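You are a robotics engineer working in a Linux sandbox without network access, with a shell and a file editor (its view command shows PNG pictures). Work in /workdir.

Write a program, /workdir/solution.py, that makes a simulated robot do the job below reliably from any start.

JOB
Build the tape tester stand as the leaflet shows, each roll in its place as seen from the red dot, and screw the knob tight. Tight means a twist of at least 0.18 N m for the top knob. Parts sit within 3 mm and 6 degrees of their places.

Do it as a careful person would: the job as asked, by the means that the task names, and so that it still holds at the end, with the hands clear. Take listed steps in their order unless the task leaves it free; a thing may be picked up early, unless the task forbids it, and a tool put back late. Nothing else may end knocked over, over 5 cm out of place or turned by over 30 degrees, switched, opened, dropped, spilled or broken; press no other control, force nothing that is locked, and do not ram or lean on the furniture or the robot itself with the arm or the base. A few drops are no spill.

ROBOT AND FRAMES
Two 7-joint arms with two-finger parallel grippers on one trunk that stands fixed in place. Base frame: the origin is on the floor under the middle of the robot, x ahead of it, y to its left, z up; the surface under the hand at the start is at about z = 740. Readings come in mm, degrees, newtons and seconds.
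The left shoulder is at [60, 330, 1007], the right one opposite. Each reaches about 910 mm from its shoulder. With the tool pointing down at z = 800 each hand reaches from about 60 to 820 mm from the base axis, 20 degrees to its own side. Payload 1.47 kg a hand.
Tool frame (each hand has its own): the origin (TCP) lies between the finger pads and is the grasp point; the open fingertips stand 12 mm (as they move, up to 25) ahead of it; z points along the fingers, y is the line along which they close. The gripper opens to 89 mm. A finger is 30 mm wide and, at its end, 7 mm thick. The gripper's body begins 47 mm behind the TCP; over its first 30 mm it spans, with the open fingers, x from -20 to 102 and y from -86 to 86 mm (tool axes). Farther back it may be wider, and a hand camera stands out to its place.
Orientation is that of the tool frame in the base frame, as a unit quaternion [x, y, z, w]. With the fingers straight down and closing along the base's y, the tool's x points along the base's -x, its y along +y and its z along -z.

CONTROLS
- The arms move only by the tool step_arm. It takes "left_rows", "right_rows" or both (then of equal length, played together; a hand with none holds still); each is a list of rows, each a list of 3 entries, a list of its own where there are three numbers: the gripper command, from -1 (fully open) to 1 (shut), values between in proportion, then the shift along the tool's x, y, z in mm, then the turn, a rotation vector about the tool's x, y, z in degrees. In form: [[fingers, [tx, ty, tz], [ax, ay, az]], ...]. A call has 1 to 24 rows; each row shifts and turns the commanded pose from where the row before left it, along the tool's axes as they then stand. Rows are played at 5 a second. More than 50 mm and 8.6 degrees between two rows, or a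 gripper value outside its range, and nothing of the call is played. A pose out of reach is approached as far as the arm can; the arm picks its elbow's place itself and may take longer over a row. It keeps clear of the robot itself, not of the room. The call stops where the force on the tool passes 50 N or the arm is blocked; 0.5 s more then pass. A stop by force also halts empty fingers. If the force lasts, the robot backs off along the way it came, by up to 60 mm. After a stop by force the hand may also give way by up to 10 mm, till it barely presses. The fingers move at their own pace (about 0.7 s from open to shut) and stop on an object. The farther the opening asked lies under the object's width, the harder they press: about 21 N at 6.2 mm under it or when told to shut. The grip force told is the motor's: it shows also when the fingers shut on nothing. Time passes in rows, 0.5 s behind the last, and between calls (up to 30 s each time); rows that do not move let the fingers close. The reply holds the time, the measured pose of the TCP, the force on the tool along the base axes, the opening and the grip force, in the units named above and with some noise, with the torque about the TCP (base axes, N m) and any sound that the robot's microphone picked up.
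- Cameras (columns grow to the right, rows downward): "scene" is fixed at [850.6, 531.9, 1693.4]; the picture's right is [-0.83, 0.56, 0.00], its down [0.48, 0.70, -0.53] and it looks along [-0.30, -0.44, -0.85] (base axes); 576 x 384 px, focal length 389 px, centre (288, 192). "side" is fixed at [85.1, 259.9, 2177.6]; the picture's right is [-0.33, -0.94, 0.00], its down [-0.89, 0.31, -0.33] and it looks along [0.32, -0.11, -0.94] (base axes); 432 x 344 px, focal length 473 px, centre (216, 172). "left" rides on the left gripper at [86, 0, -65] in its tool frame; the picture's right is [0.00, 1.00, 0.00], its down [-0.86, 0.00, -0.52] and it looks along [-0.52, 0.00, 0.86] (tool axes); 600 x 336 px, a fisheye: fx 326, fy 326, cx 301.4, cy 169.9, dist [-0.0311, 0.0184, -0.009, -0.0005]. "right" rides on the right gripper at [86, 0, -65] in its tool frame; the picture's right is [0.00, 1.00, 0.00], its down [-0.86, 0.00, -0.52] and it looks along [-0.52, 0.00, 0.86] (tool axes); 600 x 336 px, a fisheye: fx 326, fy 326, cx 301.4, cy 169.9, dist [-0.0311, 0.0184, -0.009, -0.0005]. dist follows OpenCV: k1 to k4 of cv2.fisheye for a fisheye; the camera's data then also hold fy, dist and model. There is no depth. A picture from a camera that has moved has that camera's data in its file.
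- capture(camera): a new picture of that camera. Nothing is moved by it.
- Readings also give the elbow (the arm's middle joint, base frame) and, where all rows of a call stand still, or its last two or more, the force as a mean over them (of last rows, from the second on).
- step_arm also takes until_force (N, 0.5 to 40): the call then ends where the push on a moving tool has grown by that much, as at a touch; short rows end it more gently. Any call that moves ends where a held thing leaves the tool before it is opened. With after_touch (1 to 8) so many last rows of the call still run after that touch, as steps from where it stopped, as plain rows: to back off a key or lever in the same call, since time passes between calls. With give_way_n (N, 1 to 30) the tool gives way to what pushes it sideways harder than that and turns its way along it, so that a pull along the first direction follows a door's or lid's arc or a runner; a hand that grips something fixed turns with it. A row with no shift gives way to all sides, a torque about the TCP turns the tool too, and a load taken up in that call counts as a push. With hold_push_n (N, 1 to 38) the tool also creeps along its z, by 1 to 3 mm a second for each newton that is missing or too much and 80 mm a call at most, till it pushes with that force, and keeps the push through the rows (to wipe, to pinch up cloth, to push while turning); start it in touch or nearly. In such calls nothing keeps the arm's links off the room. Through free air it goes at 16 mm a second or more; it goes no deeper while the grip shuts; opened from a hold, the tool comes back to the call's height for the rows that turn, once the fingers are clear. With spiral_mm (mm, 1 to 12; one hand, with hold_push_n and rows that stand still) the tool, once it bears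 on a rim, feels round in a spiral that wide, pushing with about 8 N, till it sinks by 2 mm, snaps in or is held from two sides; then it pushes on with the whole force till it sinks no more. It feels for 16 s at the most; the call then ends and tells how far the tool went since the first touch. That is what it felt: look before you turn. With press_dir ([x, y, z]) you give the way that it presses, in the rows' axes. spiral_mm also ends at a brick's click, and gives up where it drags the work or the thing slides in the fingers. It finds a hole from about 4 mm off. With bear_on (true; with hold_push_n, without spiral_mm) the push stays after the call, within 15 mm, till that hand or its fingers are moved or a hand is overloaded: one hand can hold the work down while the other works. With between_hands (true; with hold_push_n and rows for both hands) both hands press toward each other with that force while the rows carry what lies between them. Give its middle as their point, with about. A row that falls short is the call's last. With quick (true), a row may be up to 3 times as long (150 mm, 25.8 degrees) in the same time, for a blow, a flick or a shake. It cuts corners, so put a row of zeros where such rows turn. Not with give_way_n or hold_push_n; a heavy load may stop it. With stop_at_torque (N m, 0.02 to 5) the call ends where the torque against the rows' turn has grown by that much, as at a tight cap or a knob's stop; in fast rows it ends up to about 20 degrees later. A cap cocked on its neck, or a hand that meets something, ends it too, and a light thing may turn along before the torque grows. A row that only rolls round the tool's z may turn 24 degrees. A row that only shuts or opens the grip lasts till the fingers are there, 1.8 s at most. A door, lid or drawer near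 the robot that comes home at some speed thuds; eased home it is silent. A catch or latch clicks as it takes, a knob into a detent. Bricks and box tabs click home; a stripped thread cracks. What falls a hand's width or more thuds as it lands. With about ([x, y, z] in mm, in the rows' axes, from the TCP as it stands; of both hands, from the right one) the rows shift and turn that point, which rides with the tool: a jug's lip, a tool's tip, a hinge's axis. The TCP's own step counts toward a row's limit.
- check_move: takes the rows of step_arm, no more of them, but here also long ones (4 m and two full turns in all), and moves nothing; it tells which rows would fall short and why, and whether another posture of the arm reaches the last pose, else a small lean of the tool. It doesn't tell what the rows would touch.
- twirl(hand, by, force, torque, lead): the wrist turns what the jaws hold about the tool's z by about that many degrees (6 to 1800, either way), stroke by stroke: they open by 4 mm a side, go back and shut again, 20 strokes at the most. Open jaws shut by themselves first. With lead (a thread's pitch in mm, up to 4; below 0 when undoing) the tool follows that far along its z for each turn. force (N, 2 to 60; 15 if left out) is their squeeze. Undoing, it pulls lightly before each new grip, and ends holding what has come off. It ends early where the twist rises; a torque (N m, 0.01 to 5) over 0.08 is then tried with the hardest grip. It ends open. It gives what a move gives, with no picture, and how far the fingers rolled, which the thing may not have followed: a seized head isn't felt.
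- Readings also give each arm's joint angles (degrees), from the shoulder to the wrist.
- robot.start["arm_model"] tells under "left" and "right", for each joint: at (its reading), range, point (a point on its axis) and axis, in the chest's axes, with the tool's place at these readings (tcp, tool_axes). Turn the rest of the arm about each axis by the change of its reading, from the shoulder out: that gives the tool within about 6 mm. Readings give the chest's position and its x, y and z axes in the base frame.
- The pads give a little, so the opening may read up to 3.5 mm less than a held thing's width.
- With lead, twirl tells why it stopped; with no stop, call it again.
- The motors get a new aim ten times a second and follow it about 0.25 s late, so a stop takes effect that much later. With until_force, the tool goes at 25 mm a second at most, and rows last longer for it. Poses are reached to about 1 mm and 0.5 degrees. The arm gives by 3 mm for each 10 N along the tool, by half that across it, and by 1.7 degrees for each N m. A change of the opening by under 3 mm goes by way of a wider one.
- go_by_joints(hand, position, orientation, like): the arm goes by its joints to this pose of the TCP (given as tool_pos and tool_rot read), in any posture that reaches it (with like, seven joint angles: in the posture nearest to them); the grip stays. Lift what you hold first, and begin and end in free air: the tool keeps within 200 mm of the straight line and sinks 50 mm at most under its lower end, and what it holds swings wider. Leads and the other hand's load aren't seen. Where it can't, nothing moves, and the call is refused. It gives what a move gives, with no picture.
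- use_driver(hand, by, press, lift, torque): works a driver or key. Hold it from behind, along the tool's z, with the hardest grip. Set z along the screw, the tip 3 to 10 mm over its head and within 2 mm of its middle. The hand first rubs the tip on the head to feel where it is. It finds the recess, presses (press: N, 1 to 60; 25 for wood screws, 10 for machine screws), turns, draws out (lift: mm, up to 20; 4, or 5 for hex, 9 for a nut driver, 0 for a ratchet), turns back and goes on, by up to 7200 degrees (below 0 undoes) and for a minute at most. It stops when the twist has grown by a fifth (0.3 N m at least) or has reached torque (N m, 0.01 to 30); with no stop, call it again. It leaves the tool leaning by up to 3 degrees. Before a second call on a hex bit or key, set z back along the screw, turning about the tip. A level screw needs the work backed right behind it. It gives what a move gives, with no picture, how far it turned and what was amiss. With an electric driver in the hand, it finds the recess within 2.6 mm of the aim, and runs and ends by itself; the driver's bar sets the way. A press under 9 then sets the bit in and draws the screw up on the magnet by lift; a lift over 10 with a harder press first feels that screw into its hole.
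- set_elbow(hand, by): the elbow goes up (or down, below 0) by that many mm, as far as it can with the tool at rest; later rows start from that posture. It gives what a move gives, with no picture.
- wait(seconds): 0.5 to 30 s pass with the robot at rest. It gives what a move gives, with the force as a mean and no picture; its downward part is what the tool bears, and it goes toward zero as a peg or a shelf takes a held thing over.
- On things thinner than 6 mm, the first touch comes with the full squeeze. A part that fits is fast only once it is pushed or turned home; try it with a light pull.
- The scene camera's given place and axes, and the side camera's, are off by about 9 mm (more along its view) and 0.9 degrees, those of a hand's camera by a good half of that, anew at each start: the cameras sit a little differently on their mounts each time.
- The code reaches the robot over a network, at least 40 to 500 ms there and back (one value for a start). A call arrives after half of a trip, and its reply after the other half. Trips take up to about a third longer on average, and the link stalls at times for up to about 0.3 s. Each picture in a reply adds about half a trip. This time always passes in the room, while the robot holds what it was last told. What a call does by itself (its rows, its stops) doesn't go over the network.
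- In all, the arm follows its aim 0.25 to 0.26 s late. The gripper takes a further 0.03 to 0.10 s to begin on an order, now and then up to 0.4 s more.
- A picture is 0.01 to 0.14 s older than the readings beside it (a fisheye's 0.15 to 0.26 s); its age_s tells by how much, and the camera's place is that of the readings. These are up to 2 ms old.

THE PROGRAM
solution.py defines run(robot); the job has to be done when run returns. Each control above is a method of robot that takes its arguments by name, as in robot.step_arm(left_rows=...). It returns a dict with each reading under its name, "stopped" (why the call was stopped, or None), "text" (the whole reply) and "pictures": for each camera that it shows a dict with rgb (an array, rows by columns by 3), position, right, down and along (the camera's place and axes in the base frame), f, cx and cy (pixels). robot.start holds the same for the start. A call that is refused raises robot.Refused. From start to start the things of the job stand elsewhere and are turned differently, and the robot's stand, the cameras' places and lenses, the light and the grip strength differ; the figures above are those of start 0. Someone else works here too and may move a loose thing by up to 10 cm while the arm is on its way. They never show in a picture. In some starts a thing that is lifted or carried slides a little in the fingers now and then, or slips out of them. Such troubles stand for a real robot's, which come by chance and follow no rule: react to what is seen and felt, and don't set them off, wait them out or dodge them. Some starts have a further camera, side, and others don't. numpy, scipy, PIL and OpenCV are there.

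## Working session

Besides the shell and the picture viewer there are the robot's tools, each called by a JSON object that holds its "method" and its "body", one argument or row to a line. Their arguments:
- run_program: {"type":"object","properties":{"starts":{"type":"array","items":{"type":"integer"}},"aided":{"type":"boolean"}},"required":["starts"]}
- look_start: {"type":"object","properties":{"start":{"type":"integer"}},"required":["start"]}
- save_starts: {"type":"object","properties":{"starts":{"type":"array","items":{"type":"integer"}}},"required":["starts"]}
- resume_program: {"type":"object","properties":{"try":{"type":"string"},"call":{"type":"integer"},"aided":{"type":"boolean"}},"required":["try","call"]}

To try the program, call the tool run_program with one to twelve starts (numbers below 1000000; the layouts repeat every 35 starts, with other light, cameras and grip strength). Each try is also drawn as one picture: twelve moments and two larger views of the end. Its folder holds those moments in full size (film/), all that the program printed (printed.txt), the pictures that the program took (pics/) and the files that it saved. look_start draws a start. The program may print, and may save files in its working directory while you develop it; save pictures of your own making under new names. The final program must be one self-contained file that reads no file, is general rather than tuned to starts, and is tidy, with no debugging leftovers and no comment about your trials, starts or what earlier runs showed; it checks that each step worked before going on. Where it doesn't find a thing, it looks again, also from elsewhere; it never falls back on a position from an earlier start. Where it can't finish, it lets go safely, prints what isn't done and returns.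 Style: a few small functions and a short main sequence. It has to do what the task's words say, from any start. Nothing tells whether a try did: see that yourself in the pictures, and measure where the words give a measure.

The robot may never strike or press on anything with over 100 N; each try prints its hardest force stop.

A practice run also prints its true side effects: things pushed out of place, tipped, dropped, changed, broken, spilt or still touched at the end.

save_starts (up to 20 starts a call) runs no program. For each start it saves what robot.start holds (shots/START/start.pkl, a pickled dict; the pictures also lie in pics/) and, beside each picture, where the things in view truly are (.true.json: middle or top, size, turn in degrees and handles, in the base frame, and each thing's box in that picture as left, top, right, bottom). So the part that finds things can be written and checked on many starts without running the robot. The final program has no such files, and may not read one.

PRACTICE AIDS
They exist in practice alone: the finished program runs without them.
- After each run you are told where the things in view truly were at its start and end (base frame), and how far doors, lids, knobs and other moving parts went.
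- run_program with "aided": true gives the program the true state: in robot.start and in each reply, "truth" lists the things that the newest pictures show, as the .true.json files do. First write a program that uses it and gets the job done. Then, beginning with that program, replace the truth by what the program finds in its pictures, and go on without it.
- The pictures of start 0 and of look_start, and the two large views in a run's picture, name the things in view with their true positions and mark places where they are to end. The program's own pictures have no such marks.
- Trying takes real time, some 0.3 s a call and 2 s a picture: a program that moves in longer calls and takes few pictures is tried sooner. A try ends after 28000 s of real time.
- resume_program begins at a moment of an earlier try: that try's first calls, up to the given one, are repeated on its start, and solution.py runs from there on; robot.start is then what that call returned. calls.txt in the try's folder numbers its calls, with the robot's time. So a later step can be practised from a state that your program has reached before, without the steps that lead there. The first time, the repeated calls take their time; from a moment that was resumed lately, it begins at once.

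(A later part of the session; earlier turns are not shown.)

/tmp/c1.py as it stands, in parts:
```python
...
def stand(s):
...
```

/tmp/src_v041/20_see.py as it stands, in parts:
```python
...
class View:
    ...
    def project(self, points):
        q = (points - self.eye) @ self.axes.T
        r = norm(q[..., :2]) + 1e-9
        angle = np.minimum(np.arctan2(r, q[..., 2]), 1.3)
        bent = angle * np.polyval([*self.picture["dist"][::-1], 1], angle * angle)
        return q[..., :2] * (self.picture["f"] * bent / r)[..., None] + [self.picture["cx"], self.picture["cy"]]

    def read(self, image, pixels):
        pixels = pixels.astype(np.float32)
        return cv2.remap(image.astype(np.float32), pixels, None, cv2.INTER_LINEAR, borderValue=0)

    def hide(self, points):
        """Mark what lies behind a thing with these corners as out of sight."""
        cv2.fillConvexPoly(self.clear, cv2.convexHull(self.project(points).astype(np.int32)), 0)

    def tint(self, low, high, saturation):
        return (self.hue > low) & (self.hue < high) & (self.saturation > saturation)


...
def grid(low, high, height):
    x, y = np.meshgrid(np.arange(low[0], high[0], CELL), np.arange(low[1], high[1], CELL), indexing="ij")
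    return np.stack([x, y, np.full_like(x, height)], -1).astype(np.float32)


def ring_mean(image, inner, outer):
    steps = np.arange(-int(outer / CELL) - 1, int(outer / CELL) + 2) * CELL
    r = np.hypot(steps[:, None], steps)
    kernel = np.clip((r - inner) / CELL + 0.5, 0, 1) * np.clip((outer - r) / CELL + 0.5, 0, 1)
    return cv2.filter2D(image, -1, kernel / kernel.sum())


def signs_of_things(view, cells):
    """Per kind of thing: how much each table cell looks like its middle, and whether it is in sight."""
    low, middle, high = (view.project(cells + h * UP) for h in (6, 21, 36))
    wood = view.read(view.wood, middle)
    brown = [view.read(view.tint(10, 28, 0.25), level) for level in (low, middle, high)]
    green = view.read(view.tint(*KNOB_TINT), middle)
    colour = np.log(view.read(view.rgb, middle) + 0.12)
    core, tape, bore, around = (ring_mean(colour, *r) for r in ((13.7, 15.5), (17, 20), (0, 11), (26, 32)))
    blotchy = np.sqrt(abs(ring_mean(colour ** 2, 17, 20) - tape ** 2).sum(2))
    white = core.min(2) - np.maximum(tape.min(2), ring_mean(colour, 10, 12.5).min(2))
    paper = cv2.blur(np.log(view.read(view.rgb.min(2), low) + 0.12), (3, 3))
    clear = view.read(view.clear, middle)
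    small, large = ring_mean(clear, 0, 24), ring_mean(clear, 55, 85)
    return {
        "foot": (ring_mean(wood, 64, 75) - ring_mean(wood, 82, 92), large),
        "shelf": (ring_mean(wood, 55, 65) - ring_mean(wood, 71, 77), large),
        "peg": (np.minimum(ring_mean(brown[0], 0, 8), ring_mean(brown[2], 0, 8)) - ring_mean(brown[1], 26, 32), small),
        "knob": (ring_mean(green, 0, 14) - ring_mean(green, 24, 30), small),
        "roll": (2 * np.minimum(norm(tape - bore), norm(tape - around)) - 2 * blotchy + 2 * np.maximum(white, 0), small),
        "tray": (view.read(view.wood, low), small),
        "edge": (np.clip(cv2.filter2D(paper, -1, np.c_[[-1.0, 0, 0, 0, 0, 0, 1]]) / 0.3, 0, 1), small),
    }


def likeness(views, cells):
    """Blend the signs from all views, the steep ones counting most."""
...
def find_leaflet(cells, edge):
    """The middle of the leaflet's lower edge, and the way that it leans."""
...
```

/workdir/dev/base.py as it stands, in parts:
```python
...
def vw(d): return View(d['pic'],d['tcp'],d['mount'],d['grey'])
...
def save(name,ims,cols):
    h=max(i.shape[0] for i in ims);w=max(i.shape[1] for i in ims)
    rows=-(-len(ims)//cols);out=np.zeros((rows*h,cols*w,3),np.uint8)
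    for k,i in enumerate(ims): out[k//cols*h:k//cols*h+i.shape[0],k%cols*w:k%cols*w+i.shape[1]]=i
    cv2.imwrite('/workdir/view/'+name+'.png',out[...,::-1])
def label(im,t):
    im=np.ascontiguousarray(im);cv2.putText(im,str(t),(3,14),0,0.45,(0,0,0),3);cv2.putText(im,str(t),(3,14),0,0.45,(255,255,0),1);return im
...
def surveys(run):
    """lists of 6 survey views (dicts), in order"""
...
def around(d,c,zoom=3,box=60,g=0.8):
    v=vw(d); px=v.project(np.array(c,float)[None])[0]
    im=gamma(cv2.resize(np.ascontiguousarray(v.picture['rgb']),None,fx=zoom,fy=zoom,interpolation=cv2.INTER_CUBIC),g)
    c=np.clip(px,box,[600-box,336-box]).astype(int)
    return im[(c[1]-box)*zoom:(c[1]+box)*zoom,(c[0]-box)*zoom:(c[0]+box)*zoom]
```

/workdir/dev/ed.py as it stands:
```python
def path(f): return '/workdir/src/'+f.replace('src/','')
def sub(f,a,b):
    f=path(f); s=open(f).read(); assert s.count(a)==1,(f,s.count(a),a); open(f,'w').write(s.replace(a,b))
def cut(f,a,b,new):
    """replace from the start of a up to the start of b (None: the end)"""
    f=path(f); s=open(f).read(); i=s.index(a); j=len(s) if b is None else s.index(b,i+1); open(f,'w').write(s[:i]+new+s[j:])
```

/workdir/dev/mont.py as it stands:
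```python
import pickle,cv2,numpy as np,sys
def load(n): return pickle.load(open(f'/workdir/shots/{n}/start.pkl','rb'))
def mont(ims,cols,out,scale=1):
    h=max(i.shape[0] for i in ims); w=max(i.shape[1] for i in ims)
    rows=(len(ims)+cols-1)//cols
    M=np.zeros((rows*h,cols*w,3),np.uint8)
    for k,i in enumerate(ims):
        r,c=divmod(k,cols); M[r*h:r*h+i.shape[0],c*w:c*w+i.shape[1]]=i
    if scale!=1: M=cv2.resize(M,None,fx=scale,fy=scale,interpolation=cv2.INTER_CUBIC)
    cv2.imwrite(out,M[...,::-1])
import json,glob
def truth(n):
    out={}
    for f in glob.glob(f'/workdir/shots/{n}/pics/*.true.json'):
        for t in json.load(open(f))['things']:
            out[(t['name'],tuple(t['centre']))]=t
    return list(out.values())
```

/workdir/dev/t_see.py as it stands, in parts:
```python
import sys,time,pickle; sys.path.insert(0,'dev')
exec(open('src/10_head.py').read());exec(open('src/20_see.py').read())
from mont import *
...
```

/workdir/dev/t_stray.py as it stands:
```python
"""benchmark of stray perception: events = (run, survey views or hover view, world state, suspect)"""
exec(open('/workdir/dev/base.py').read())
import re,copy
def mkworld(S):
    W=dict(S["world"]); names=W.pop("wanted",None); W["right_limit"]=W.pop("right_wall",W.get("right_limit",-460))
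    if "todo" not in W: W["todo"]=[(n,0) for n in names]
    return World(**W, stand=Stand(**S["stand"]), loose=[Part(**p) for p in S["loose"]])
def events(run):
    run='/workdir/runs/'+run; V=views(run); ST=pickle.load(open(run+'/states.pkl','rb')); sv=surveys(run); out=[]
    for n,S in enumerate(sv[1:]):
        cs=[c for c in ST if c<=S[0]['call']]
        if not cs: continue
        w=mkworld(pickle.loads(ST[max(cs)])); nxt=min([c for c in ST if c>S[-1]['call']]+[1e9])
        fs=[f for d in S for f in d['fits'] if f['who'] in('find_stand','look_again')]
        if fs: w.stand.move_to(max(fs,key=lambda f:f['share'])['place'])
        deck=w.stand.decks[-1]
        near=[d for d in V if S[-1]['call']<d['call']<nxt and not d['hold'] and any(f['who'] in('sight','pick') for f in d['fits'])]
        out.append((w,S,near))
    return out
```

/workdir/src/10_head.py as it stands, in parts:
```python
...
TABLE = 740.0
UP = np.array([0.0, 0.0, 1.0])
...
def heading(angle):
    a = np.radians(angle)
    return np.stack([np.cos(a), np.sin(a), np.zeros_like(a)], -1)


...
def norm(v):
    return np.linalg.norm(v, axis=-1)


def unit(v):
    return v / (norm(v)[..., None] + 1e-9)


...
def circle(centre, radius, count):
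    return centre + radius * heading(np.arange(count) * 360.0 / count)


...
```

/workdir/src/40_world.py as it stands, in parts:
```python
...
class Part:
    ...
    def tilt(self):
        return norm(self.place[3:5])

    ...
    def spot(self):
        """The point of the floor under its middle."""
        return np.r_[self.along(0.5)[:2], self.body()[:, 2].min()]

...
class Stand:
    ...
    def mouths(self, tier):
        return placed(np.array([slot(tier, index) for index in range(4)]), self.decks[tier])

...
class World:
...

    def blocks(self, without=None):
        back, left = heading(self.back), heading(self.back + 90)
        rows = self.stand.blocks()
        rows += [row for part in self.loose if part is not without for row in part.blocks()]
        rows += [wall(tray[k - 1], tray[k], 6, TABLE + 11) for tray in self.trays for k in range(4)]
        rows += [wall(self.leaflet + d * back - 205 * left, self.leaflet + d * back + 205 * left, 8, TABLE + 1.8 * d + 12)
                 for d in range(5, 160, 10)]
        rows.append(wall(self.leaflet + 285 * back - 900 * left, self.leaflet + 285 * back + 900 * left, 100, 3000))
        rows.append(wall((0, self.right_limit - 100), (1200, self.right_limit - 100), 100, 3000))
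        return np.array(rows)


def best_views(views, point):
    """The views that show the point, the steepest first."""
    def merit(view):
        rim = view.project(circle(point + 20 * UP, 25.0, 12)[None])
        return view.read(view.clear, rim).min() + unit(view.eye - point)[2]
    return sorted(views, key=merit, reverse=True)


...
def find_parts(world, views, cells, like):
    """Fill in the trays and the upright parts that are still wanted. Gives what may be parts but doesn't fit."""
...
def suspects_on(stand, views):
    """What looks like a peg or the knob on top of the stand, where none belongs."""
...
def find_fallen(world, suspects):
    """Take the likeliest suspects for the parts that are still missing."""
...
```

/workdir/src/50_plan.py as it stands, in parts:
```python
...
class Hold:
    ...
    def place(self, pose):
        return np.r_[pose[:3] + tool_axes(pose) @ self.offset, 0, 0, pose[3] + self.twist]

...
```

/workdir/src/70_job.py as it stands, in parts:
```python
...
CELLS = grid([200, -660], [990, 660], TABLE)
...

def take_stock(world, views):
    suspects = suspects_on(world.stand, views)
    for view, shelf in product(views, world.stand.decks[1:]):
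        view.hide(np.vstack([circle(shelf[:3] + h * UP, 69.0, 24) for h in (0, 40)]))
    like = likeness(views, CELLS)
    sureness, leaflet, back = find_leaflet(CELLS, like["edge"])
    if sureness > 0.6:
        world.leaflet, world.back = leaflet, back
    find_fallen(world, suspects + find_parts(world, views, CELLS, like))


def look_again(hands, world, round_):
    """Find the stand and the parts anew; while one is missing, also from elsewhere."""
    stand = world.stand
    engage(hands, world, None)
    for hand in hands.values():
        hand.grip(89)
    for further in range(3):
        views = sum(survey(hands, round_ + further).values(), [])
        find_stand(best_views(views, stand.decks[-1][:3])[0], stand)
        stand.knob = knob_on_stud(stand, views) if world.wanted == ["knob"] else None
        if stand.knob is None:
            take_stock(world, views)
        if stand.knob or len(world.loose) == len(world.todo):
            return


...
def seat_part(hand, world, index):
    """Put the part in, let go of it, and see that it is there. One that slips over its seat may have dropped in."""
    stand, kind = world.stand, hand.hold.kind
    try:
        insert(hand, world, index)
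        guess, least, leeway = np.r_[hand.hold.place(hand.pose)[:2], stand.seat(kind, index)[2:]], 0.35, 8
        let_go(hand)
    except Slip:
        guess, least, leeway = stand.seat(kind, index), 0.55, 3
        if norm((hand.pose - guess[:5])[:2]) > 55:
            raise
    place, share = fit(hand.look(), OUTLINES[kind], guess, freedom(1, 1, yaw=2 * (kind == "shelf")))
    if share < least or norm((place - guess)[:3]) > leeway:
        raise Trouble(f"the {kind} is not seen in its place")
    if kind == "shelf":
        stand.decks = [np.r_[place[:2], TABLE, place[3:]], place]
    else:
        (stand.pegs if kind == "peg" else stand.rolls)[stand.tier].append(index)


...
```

View /workdir/view/a.png

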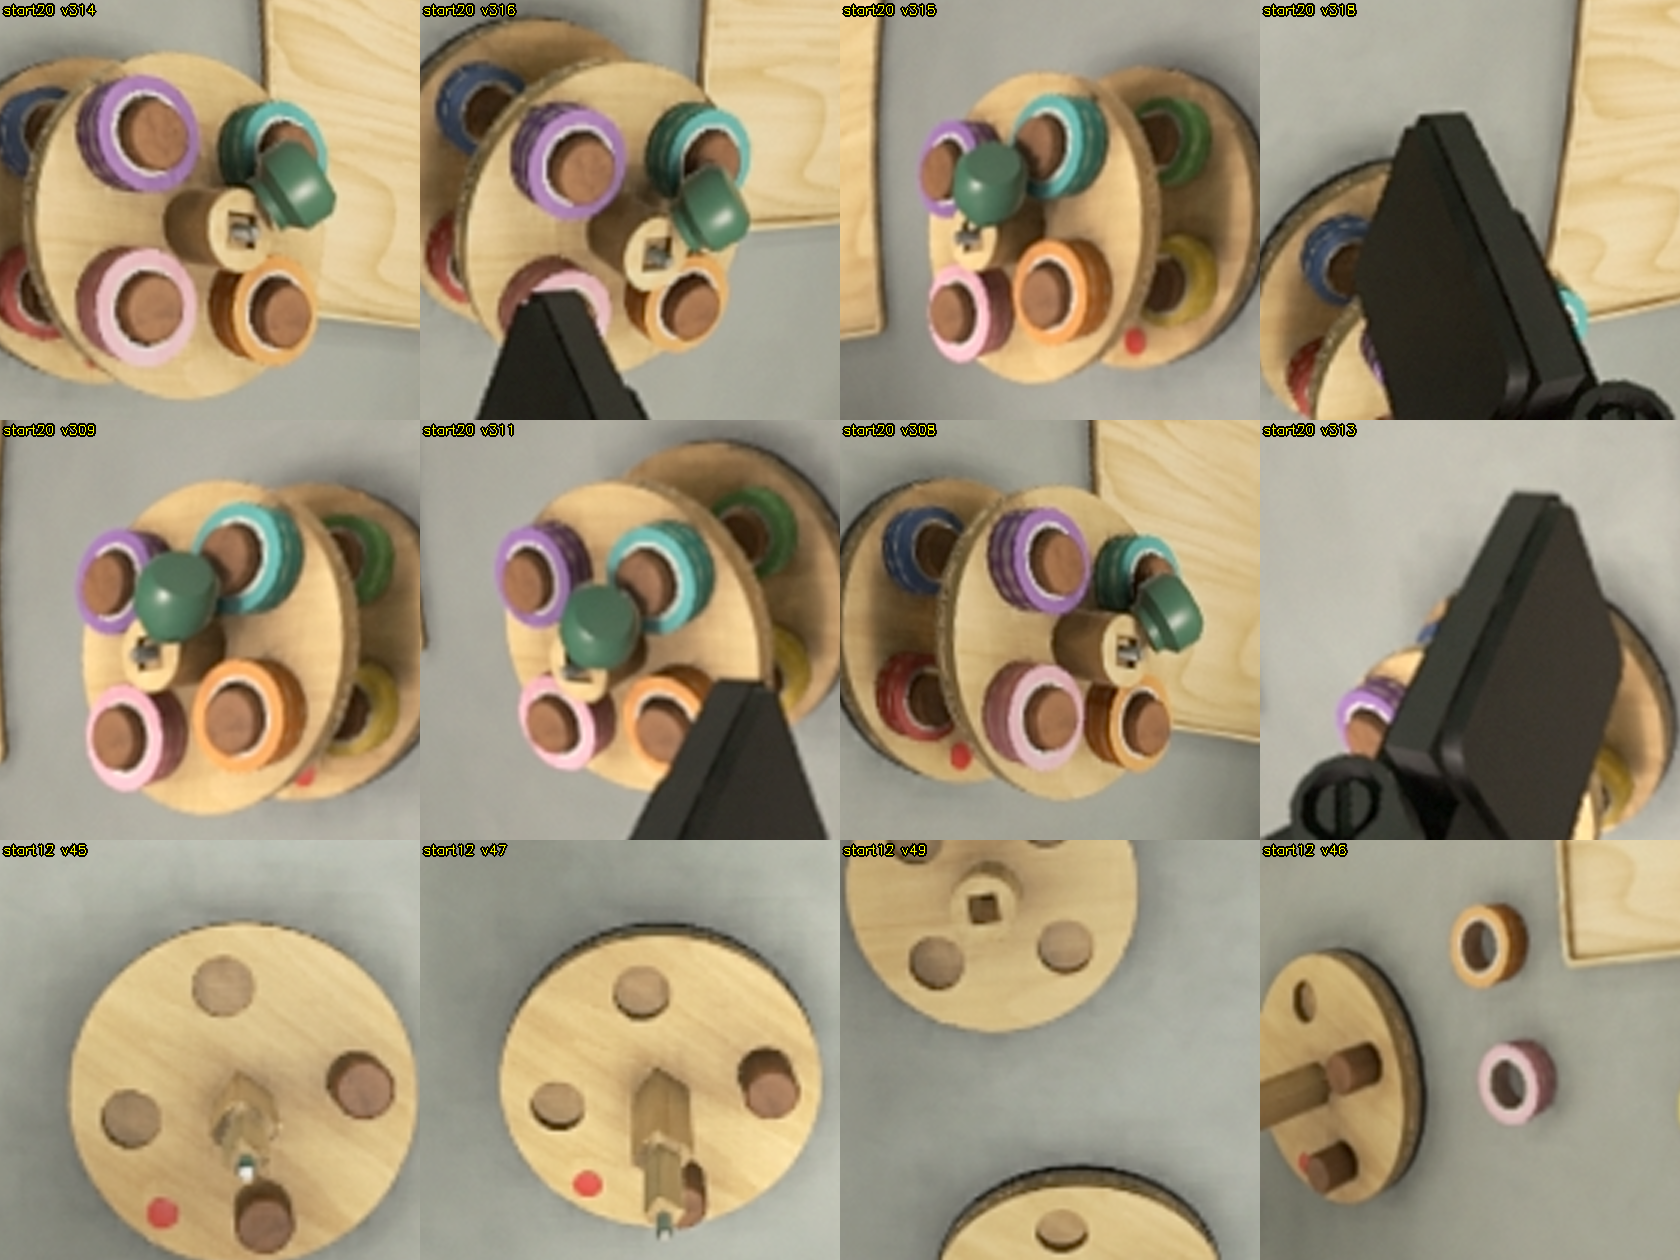

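```bash
cd /workdir && cat > /tmp/h1.py <<'E'
exec(open('/workdir/dev/t_stray.py').read())
import os
from multiprocessing import Pool
def stat(v,p):
    pts=circle(p,7.0,12)[None]; px=v.project(pts)
    if v.read(v.clear,px).min()<1: return None
    rgb=np.median(v.read(v.rgb,px),1); h=cv2.cvtColor(rgb[None],cv2.COLOR_RGB2HSV)[0,0]
    return np.r_[h, rgb[0,1]/rgb[0,0], rgb[0,1]]
def job(run):
    try:
        sv=surveys(run); ST=pickle.load(open(run+'/states.pkl','rb')); w=mkworld(pickle.loads(ST[min(ST)]))
    except Exception as e: return None
    vs=[vw(d) for d in sv[0]]
    P=[stat(v,p.place[:3]+30*UP) for p in w.loose if p.kind=='peg' for v in best_views(vs,p.place[:3])[:2]]
    H=[stat(v,m-4*UP) for m in w.stand.mouths(0) for v in best_views(vs,m)[:2]]
    return run,np.array([p for p in P if p is not None]),np.array([h for h in H if h is not None])
runs=[r for r in sorted(glob.glob('/workdir/runs/0[34]*_start*')) if os.path.exists(r+'/states.pkl') and r[-11:-8].lstrip('/') [:3] in ('030','034','041','042') or '/041_' in r]
with Pool(2) as P: R=[r for r in P.map(job,runs) if r]
for run,p,h in R[::2]: print(run[-11:],'peg hue',p[:,0].min().round(),p[:,0].max().round(),'G',p[:,4].max().round(2),'| hole hue',h[:,0].min().round(),np.median(h[:,0]).round(),'G',h[:,4].min().round(2),np.median(h[:,4]).round(2))
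p=np.vstack([r[1] for r in R]);h=np.vstack([r[2] for r in R])
for k,n in enumerate(('hue','sat','val','g/r','g')): print(n,np.percentile(p[:,k],[0,1,50,99,100]),np.percentile(h[:,k],[0,1,5,50,100]))
E
time python /tmp/h1.py
```

```text
030_start32 peg hue 19.0 22.0 G 0.82 | hole hue 28.0 29.0 G 0.85 0.93
030_start34 peg hue 11.0 22.0 G 1.02 | hole hue 26.0 27.0 G 0.94 1.0
030_start36 peg hue 19.0 22.0 G 0.82 | hole hue 28.0 29.0 G 0.89 1.06
030_start38 peg hue 20.0 22.0 G 0.75 | hole hue 27.0 29.0 G 0.98 1.02
030_start40 peg hue 18.0 351.0 G 1.59 | hole hue 37.0 133.0 G 1.13 1.21
030_start42 peg hue 19.0 22.0 G 0.78 | hole hue 27.0 28.0 G 0.83 0.89
034_start44 peg hue 18.0 21.0 G 0.82 | hole hue 28.0 29.0 G 0.76 1.11
034_start46 peg hue 19.0 23.0 G 0.84 | hole hue 28.0 29.0 G 0.68 0.95
034_start48 peg hue 19.0 23.0 G 0.88 | hole hue 28.0 30.0 G 0.94 0.97
034_start50 peg hue 18.0 22.0 G 0.84 | hole hue 29.0 30.0 G 0.7 0.99
034_start52 peg hue 20.0 23.0 G 0.77 | hole hue 28.0 28.0 G 0.81 1.01
034_start54 peg hue 18.0 22.0 G 0.84 | hole hue 28.0 30.0 G 0.88 0.95
/041_start0 peg hue 19.0 22.0 G 0.78 | hole hue 28.0 29.0 G 0.94 0.96
041_start10 peg hue 18.0 23.0 G 0.82 | hole hue 28.0 29.0 G 0.94 1.01
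/041_start2 peg hue 19.0 22.0 G 0.81 | hole hue 28.0 30.0 G 0.93 1.01
/041_start4 peg hue 17.0 22.0 G 0.77 | hole hue 27.0 28.0 G 0.71 0.87
/041_start6 peg hue 13.0 21.0 G 1.46 | hole hue 27.0 29.0 G 0.92 1.01
/041_start8 peg hue 18.0 24.0 G 0.84 | hole hue 29.0 30.0 G 0.84 1.05
042_start12 peg hue 20.0 22.0 G 0.7 | hole hue 30.0 31.0 G 0.84 0.95
042_start14 peg hue 18.0 21.0 G 0.83 | hole hue 28.0 30.0 G 0.64 0.98
042_start16 peg hue 18.0 22.0 G 0.83 | hole hue 27.0 28.0 G 0.84 1.01
042_start18 peg hue 20.0 333.0 G 1.61 | hole hue 30.0 32.0 G 0.9 1.0
042_start20 peg hue 18.0 23.0 G 0.83 | hole hue 29.0 30.0 G 0.95 1.0
042_start22 peg hue 9.0 23.0 G 1.47 | hole hue 28.0 29.0 G 0.93 1.01
hue [  9.14  17.62  20.6   23.17 351.36] [ 26.15  26.83  27.52  29.36 315.59]
sat [0.03 0.26 0.47 0.53 0.55] [0.   0.3  0.39 0.43 0.56]
val [0.52 0.56 0.92 1.29 1.69] [0.81 0.91 1.07 1.28 1.68]
g/r [0.65 0.66 0.69 0.81 0.97] [0.72 0.75 0.76 0.78 1.  ]
g [0.36 0.39 0.63 0.99 1.61] [0.64 0.68 0.82 0.99 1.41]
real	0m4.333s
user	0m3.364s
sys	0m2.547s
```

```bash
cd /workdir && cat > /tmp/h2.py <<'E'
exec(open('/workdir/dev/t_stray.py').read())
import os
from multiprocessing import Pool
def pegscore(views,cells,top):
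    tot=0;ws=1e-3
    for view in views:
        low, middle, high = (view.project(cells + h * UP) for h in (6, 21, 36))
        brown = [view.read(view.tint(10, top, 0.25), level) for level in (low, middle, high)]
        s=np.minimum(ring_mean(brown[0], 0, 8), ring_mean(brown[2], 0, 8)) - ring_mean(brown[1], 26, 32)
        seen=ring_mean(view.read(view.clear, middle),0,24)
        w=unit(view.eye - cells)[..., 2] ** 6*np.clip(seen*10-9,0,1); tot=tot+w*s; ws=ws+w
    return tot/ws
def job(run):
    try:
        sv=surveys(run); ST=pickle.load(open(run+'/states.pkl','rb')); w=mkworld(pickle.loads(ST[min(ST)]))
    except Exception as e: return None
    vs=[vw(d) for d in sv[0]]; out=[]
    for top in (28,26,25,24):
        def at(p,z):
            c=grid(p[:2]-50,p[:2]+50,z); s=pegscore(vs,c,top); return s[norm((c-p[:3])[...,:2])<12].max()
        out.append(([at(p.place,TABLE) for p in w.loose if p.kind=='peg'],[at(m,m[2]-4) for m in w.stand.mouths(0)]))
    return run,out
runs=[r for r in sorted(glob.glob('/workdir/runs/0[34]*_start*')) if os.path.exists(r+'/states.pkl') and r.split('/')[-1][:3] in ('030','034','041','042')]
with Pool(2) as P: R=[r for r in P.map(job,runs) if r]
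for k,top in enumerate((28,26,25,24)):
    p=np.concatenate([r[1][k][0] for r in R]);h=np.concatenate([r[1][k][1] for r in R]); print(top,len(p),np.sort(p)[:14],np.sort(h)[-8:])
E
time python /tmp/h2.py
```

```text
28 384 [0.78 0.78 0.86 0.87 0.88 0.88 0.88 0.88 0.88 0.89 0.89 0.89 0.89 0.89] [0.29 0.31 0.32 0.32 0.37 0.38 0.44 0.64]
26 384 [0.68 0.69 0.75 0.75 0.75 0.76 0.77 0.77 0.78 0.78 0.79 0.79 0.79 0.79] [0.01 0.01 0.02 0.02 0.03 0.04 0.04 0.05]
25 384 [0.51 0.54 0.55 0.6  0.65 0.66 0.66 0.67 0.67 0.68 0.68 0.69 0.69 0.69] [0.   0.   0.   0.   0.   0.   0.01 0.01]
24 384 [0.38 0.4  0.41 0.43 0.46 0.48 0.48 0.48 0.52 0.53 0.54 0.54 0.55 0.56] [0.   0.   0.   0.   0.   0.   0.   0.01]
real	0m33.037s
user	1m2.424s
sys	0m1.494s
```

```bash
cd /workdir && cat > /tmp/e.py <<'E'
exec(open('/workdir/dev/ed.py').read())
sub('src/20_see.py','view.tint(10, 28, 0.25)','view.tint(10, 26, 0.25)')
sub('src/70_job.py','''One that slips over its seat may have dropped in."""''','''A roll or the shelf that slips over its seat may have dropped on."""''')
sub('src/70_job.py','''        if norm((hand.pose - guess[:5])[:2]) > 55:''','''        if kind == "peg" or norm((hand.pose - guess[:5])[:2]) > 55:''')
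E
cat dev/ed.py; python /tmp/e.py; grep -n "tint(10\|dropped on\|kind == \"peg\" or" src/*.py; tail -30 runs/042_start14/log.txt | grep -E 'TROUB|STEP|STOCK' | cut -c1-200; grep -nE 'LETGO|^VIA|TROUBLE|TIPPED|^STEP' runs/042_start14/log.txt | cut -c1-130 | sed -n '/1178:/,$p' | head -20
python - <<'E'
from PIL import Image
import glob
ims=[Image.open(sorted(glob.glob(f'/workdir/runs/042_start{s}/film/*.png'))[-1]) for s in (14,21)]
print([i.size for i in ims])
w,h=ims[0].size; o=Image.new('RGB',(2*w,h))
for k,i in enumerate(ims): o.paste(i,(k*w,0))
o.save('/workdir/view/a.png')
E
```

```text
def path(f): return '/workdir/src/'+f.replace('src/','')
def sub(f,a,b):
    f=path(f); s=open(f).read(); assert s.count(a)==1,(f,s.count(a),a); open(f,'w').write(s.replace(a,b))
def cut(f,a,b,new):
    """replace from the start of a up to the start of b (None: the end)"""
    f=path(f); s=open(f).read(); i=s.index(a); j=len(s) if b is None else s.index(b,i+1); open(f,'w').write(s[:i]+new+s[j:])
src/20_see.py:71:    brown = [view.read(view.tint(10, 26, 0.25), level) for level in (low, middle, high)]
src/70_job.py:281:    """Put the part in, let go of it, and see that it is there. A roll or the shelf that slips over its seat may have dropped on."""
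src/70_job.py:289:        if kind == "peg" or norm((hand.pose - guess[:5])[:2]) > 55:
STOCK [ 846.5 -147.   740. ] -1.0 [('pink', 457, -194, 740), ('teal', 631, -285, 744), ('purple', 629, -211, 744), ('orange', 761, -214, 744), ('knob', 753, -123, 740)]
STOCK [ 846.5 -145.5  740. ] -1.0 [('pink', 457, -194, 740), ('teal', 631, -286, 744), ('purple', 628, -212, 744), ('orange', 760, -214, 744), ('knob', 753, -122, 740)]
TROUBLE no peg is in sight
TROUBLE it did not work out
1178:TIPPED peg [424. 124. 739.] 89 130 1.0 0.29 1
1179:VIA right [414. 135. 774. 310.  57.] tip_by -89 peg [424. 124. 739.] 89
1215:VIA LETGO peg [450. -23. 985.   0.  25.] call 1042
1218:TROUBLE the peg has left the fingers
1222:TROUBLE the peg is not seen in its place
1223:STEP peg 2 round 1 call 1047
1244:TIPPED peg [454. -23. 849.] 0 0 0.96 0.29 3
1262:TIPPED peg [455. -21. 849.] 0 0 1.0 0.25 3
1280:TIPPED peg [455. -23. 849.] 0 0 1.0 0.3 3
1282:VIA left [446. -23. 894.   0.  43.] tip_by 0 peg [455. -23. 849.] 0
1335:STEP peg 3 round 0 call 1153
1336:TROUBLE no peg is in sight
1337:STEP peg 3 round 1 call 1153
1386:TROUBLE no peg is in sight
1387:STEP peg 3 round 2 call 1213
1436:TROUBLE no peg is in sight
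1437:STEP peg 3 round 3 call 1273
1486:TROUBLE no peg is in sight
1487:STEP peg 3 round 4 call 1333
1536:TROUBLE no peg is in sight
[(640, 400), (640, 400)]
```

View /workdir/view/a.png

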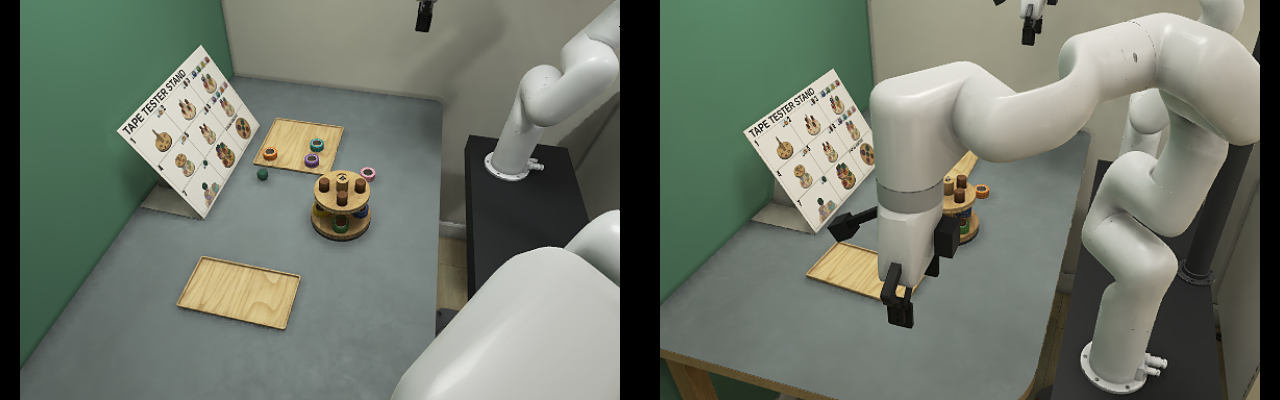

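```bash
cd /workdir && sed -n 1084,1098p runs/042_start18/log.txt | cut -c1-200; for f in runs/04[12]_start*/log.txt; do grep -B1 'TROUBLE the hand met\|TROUBLE the arm' $f | grep '^#' | sed "s|^|${f:5:11} |" | cut -c1-170; done | grep -v 042_start15 | head -40; echo; cat runs/04[12]_start*/log.txt | grep TROUBLE | sort | uniq -c | sort -rn
```

```text
TIPPED peg [ 564. -148.  739.] 89 108 0.91 0.31 3
STOCK [ 834.5 -123.   740. ] 1.0 [('orange', 739, -474, 740), ('purple', 687, -211, 744), ('teal', 401, -324, 740), ('pink', 776, -212, 744), ('peg', 972, -339, 740), ('knob', 670, -95, 740), ('peg', 
VIA right [ 571. -168.  774.  108.   57.] tip_by -91 peg [ 564. -148.  739.] 89
#916 1511.9 l go_b  at [ 547.8  495.2 1101.7   -5.4   13.5] e [-0.  0. -0.] w 88.9/0.0 F [0.2, -0.4, 0.3]  
#917 1513.8 l go_b  at [ 351.2  599.7 1099.6    0.1   -0. ] e [-0.  0. -0.] w 88.9/0.1 F [-0.2, -0.7, -0.1]  
#918 1515.7 r step  at [ 745.2 -149.8 1105.    -0.    26.9] e [0.2 0.2 0. ] w 32.9/0.0 F [0.1, -0.3, 0.3]  
#919 1518.0 r go_b  at [ 657.9 -158.4 1045.3   53.7   29.9] e [-0. -0. -0.] w 32.9/0.1 F [0.6, 0.0, 0.6]  
#920 1520.2 r go_b  at [ 571.  -167.5  985.   108.3   56.9] e [-0. -0. -0.] w 32.9/0.1 F [-0.8, -0.8, -0.2]  
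#921 1527.6 r step {'until_force': 4} at [ 571.6 -166.9  819.8  108.    56.9] e [0.7 0.6 1.1] w 32.9/0.1 F [0.6, 0.9, 0.7]  
#922 1528.7 r wait  at [ 571.4 -167.5  819.6  108.    56.9] e [0.5 0.  0.9] w 32.9/0.0 F [-0.5, -0.3, -0.5]  
   fit v185 sight [ 570.9 -166.5  751.8  -82.8  -26.2  107.6] d [ 0.48 -0.62 -0.33  1.55  1.55 -0.64] q 0.98
#924 1529.6 r step {'until_force': 4} at [ 571.7 -167.3  815.2  108.3   56.9] e [0.1 0.8 1.7] w 32.9/0.1 F [-0.9, -0.1, 0.2]  
#925 1531.4 r step {'until_force': 4} at [ 571.9 -167.5  791.6  108.3   56.9] e [ 0.3  0.6 18.1] w 32.5/0.0 F [-0.6, -0.2, 1.4] TOUCH 
TROUBLE the hand met something on its way
TROUBLE it did not work out
041_start11 #545 974.7 r step {'until_force': 4} at [376.4 183.4 983.4  -9.9  54. ] e [ -1.4  -0.5 180.1] w 25.4/28.2 F [-0.1, -0.9, -0.4]  ['right hand out of reach, app
041_start11 #548 976.5 r step {'until_force': 4} at [376.4 183.4 983.6  -9.9  54. ] e [ -1.4  -0.5 180.3] w 25.4/27.7 F [0.4, 0.3, 0.1]  ['right hand out of reach, approa
041_start11 #551 978.3 r step {'until_force': 4} at [376.4 183.4 983.6  -9.9  54. ] e [ -1.4  -0.5 180.3] w 25.4/27.6 F [0.1, -0.9, 0.2]  ['right hand out of reach, appro
041_start11 #554 980.0 r step {'until_force': 4} at [376.4 183.4 983.6  -9.9  54. ] e [ -1.4  -0.5 180.3] w 25.4/27.7 F [0.7, 0.8, 0.4]  ['right hand out of reach, approa
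041_start11 #557 981.8 r step {'until_force': 4} at [376.4 183.4 983.6  -9.9  54. ] e [ -1.4  -0.5 180.3] w 25.4/27.5 F [0.6, 0.7, 0.8]  ['right hand out of reach, approa
041_start11 #560 983.6 r step {'until_force': 4} at [376.4 183.4 983.6  -9.9  54. ] e [ -1.4  -0.5 180.3] w 25.4/27.7 F [-1.3, -0.1, -1.1]  ['right hand out of reach, app
041_start11 #563 985.4 r step {'until_force': 4} at [376.4 183.4 983.6  -9.9  54. ] e [ -1.4  -0.5 180.3] w 25.4/27.6 F [0.4, -0.2, -1.1]  ['right hand out of reach, appr
041_start11 #566 987.2 r step {'until_force': 4} at [376.4 183.4 983.6  -9.9  54. ] e [ -1.4  -0.5 180.3] w 25.4/27.8 F [0.4, 0.4, -0.2]  ['right hand out of reach, appro
041_start11 #569 989.0 r step {'until_force': 4} at [376.4 183.4 983.6  -9.9  54. ] e [ -1.4  -0.5 180.3] w 25.4/28.4 F [0.3, -0.3, 0.5]  ['right hand out of reach, appro
041_start11 #572 990.8 r step {'until_force': 4} at [376.4 183.4 983.6  -9.9  54. ] e [ -1.4  -0.5 180.3] w 25.4/27.7 F [0.0, -0.4, 0.6]  ['right hand out of reach, appro
041_start11 #575 992.5 r step {'until_force': 4} at [376.4 183.4 983.6  -9.9  54. ] e [ -1.4  -0.5 180.3] w 25.4/27.9 F [0.3, -0.2, 0.5]  ['right hand out of reach, appro
041_start3/ #204 362.6 l step {'until_force': 4} at [514.4  82.1 810.6  30.   43.3] e [ 0.3 -0.1 11.1] w 32.5/0.2 F [0.3, -0.1, 0.8] TOUCH 
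041_start9/ #866 1458.6 l step {'until_force': 4} at [385.8 133.1 923.3 -30.    3.3] e [ 1.   0.7 26.6] w 25.5/28.2 F [-0.3, -1.0, 1.0] TOUCH 
042_start18 #925 1531.4 r step {'until_force': 4} at [ 571.9 -167.5  791.6  108.3   56.9] e [ 0.3  0.6 18.1] w 32.5/0.0 F [-0.6, -0.2, 1.4] TOUCH 

     96 TROUBLE the peg has left the fingers
     74 TROUBLE the peg is not where it was
     68 TROUBLE the peg is not seen in its place
     32 TROUBLE no peg is in sight
     30 TROUBLE no hand can get at the peg
     18 TROUBLE no knob is in sight
     16 TROUBLE it did not work out
     15 TROUBLE the hand met something on its way
     11 TROUBLE the arm fell short
     11 TROUBLE go_by_joints was refused: it found no way there; nothing moved
     10 TROUBLE the roll does not go in
     10 TROUBLE the fingers did not get the peg
      8 TROUBLE the knob has left the fingers
      2 TROUBLE the peg has shifted
      1 TROUBLE the stand is not in sight
      1 TROUBLE the shelf is not where it was
      1 TROUBLE the peg can't be taken so that it fits
      1 TROUBLE the green is not where it was
```

```bash
cd /workdir && grep -n STOCK runs/042_start18/log.txt | sed 's/.*\[(/[(/' | grep -o "('peg'[^)]*)\|^\[" | tr '\n' ' ' | sed 's/\[/\n/g' | head -12; cat > /tmp/v1.py <<'E'
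exec(open('/workdir/dev/base.py').read())
ims=[]
for run,k,c in (('042_start18',0,(972,-339,760)),('042_start18',-1,(972,-339,760))):
    S=surveys('/workdir/runs/'+run)[k]
    best=sorted(S,key=lambda d:-unit(vw(d).eye-np.array(c))[2])[:2]
    for d in best: ims.append(label(around(d,c,3,70),f"{run[4:]} v{d['i']}"))
save('a',ims,4)
E
python /tmp/v1.py
```

```text
 ('peg', 672, 349, 740) ('peg', 388, 42, 740) ('peg', 580, 110, 740) ('peg', 524, 407, 740) ('peg', 597, 231, 744) ('peg', 846, 290, 740) ('peg', 459, 297, 740) ('peg', 904, 140, 740) 
 ('peg', 672, 350, 740) ('peg', 388, 42, 740) ('peg', 580, 110, 740) ('peg', 597, 231, 744) ('peg', 524, 407, 740) ('peg', 490, 277, 740) ('peg', 459, 297, 740) ('peg', 905, 140, 740) 
 ('peg', 672, 350, 740) ('peg', 387, 42, 740) ('peg', 524, 407, 740) ('peg', 459, 297, 740) ('peg', 491, 277, 740) ('peg', 904, 140, 740) ('peg', 567, -167, 752, 89, 105) 
 ('peg', 672, 349, 740) ('peg', 490, 277, 740) ('peg', 459, 297, 740) ('peg', 904, 140, 740) ('peg', 559, -146, 740) ('peg', 621, -156, 752, 88, 168) 
 ('peg', 738, 351, 740) ('peg', 905, 140, 740) ('peg', 491, 277, 740) ('peg', 459, 297, 740) ('peg', 558, -148, 740) ('peg', 620, -156, 752, 88, 169) 
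 ('peg', 459, 297, 740) ('peg', 560, -145, 740) ('peg', 621, -156, 751, 87, 168) ('peg', 464, -63, 846, 45, 57) 
 ('peg', 459, 297, 740) ('peg', 560, -148, 740) ('peg', 620, -156, 752, 88, 168) ('peg', 458, -62, 846, 46, 41) 
 ('peg', 560, -146, 740) ('peg', 621, -156, 751, 88, 169) 
 ('peg', 559, -148, 740) ('peg', 620, -156, 752, 88, 169) 
 ('peg', 571, -166, 752, 89, 108) ('peg', 621, -156, 752, 89, 168) 
 ('peg', 561, -145, 740) ('peg', 620, -156, 752, 88, 168) 
```

View /workdir/view/a.png

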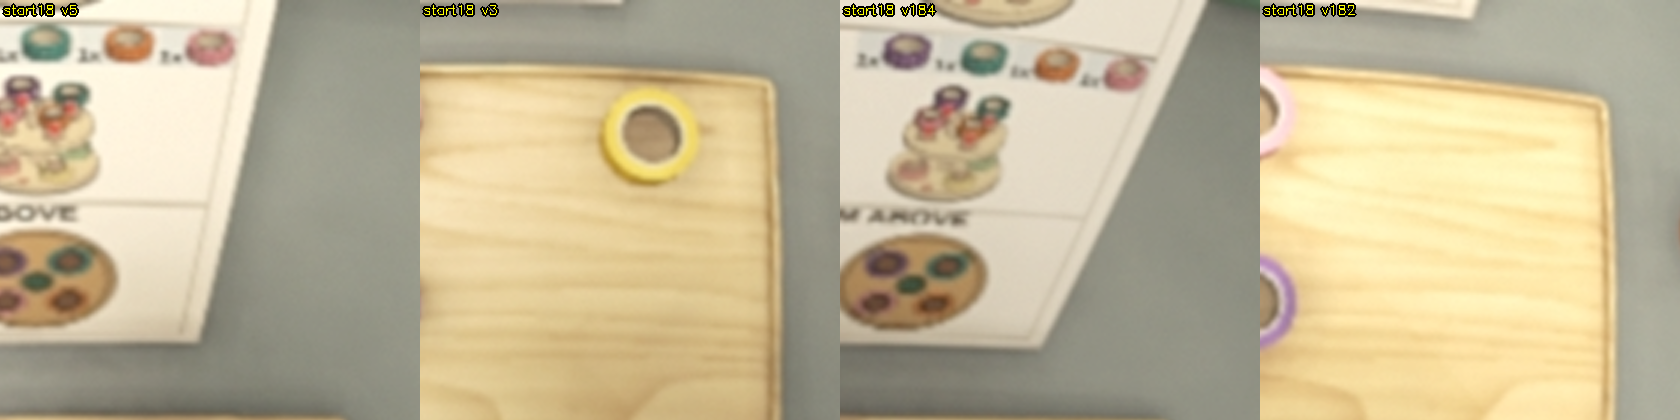

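```bash
cd /workdir && cat > /tmp/e.py <<'E'
exec(open('/workdir/dev/ed.py').read())
cut('src/70_job.py','def take_stock','def look_again','''def take_stock(world, views):
    suspects = suspects_on(world.stand, views)
    sureness, leaflet, back = find_leaflet(CELLS, likeness(views, CELLS)["edge"])
    if sureness > 0.6:
        world.leaflet, world.back = leaflet, back
    for view, corners in product(views, world.screens()):
        view.hide(corners)
    find_fallen(world, suspects + find_parts(world, views, CELLS, likeness(views, CELLS)))


''')
sub('src/40_world.py','''    def blocks(self, without=None):
''','''    def screens(self):
        """The corners of what could be taken for parts on the table: the leaflet's drawings and the mounted shelf."""
        slope, left = heading(self.back) + 1.8 * UP, heading(self.back + 90)
        drawings = np.array([self.leaflet + d * slope + s * left for d in (25, 80, 135) for s in (-185, 0, 185)])
        return [drawings] + [np.vstack([circle(shelf[:3] + h * UP, 69.0, 24) for h in (0, 40)]) for shelf in self.stand.decks[1:]]

    def blocks(self, without=None):
''')
E
python /tmp/e.py; cat > /tmp/h3.py <<'E'
exec(open('/workdir/dev/t_stray.py').read())
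import os
from multiprocessing import Pool
def job(run):
    try:
        sv=surveys(run); ST=pickle.load(open(run+'/states.pkl','rb')); w=mkworld(pickle.loads(ST[min(ST)]))
    except Exception as e: return None
    old=list(w.loose); vs=[vw(d) for d in sv[0]]; t=time.process_time(); take_stock(w,vs); t=time.process_time()-t
    miss=[(p.name,p.place[:2].round()) for p in old if not any(q.name==p.name and norm(q.place[:2]-p.place[:2])<3 for q in w.loose)]
    return run[-11:],len(old),len(w.loose),miss,round(t,1)
runs=[r for r in sorted(glob.glob('/workdir/runs/0[34]*_start*')) if os.path.exists(r+'/states.pkl') and r.split('/')[-1][:3] in ('030','034','041','042')]
with Pool(2) as P: R=[r for r in P.map(job,runs) if r]
print(len(R),max(r[4] for r in R),[r for r in R if r[2]!=18 or r[3]])
for w,S,near in events('042_start18')[-3:]+events('042_start12')[1:4]:
    take_stock(w,[vw(d) for d in S]); print([(p.spot().round(),round(p.tilt())) for p in w.loose if p.kind=='peg'])
w,S,near=events('042_start18')[-1]; vs=[vw(d) for d in S]; take_stock(w,vs)
save('a',[(v.picture['rgb']*(0.4+0.6*v.clear[...,None])).astype(np.uint8) for v in vs],3)
E
time OMP_NUM_THREADS=1 python /tmp/h3.py
```

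```text
48 18.5 []
[(array([ 560., -145.,  740.]), 0), (array([ 602., -152.,  738.]), 87)]
[(array([ 560., -148.,  740.]), 0), (array([ 602., -152.,  738.]), 87)]
[(array([ 565., -155.,  740.]), 0), (array([ 602., -152.,  739.]), 89)]
[(array([499., 550., 740.]), 0), (array([375., 373., 740.]), 0), (array([435., 385., 740.]), 0), (array([577., 403., 744.]), 0), (array([297.,  59., 738.]), 93)]
[(array([577., 403., 744.]), 0), (array([435., 385., 740.]), 0), (array([375., 373., 740.]), 0), (array([499., 550., 740.]), 0), (array([298.,  61., 740.]), 0)]
[(array([435., 385., 740.]), 0), (array([577., 403., 744.]), 0), (array([375., 373., 740.]), 0), (array([499., 550., 740.]), 0), (array([299.,  61., 740.]), 0)]
real	8m4.025s
user	13m49.905s
sys	0m10.686s
```

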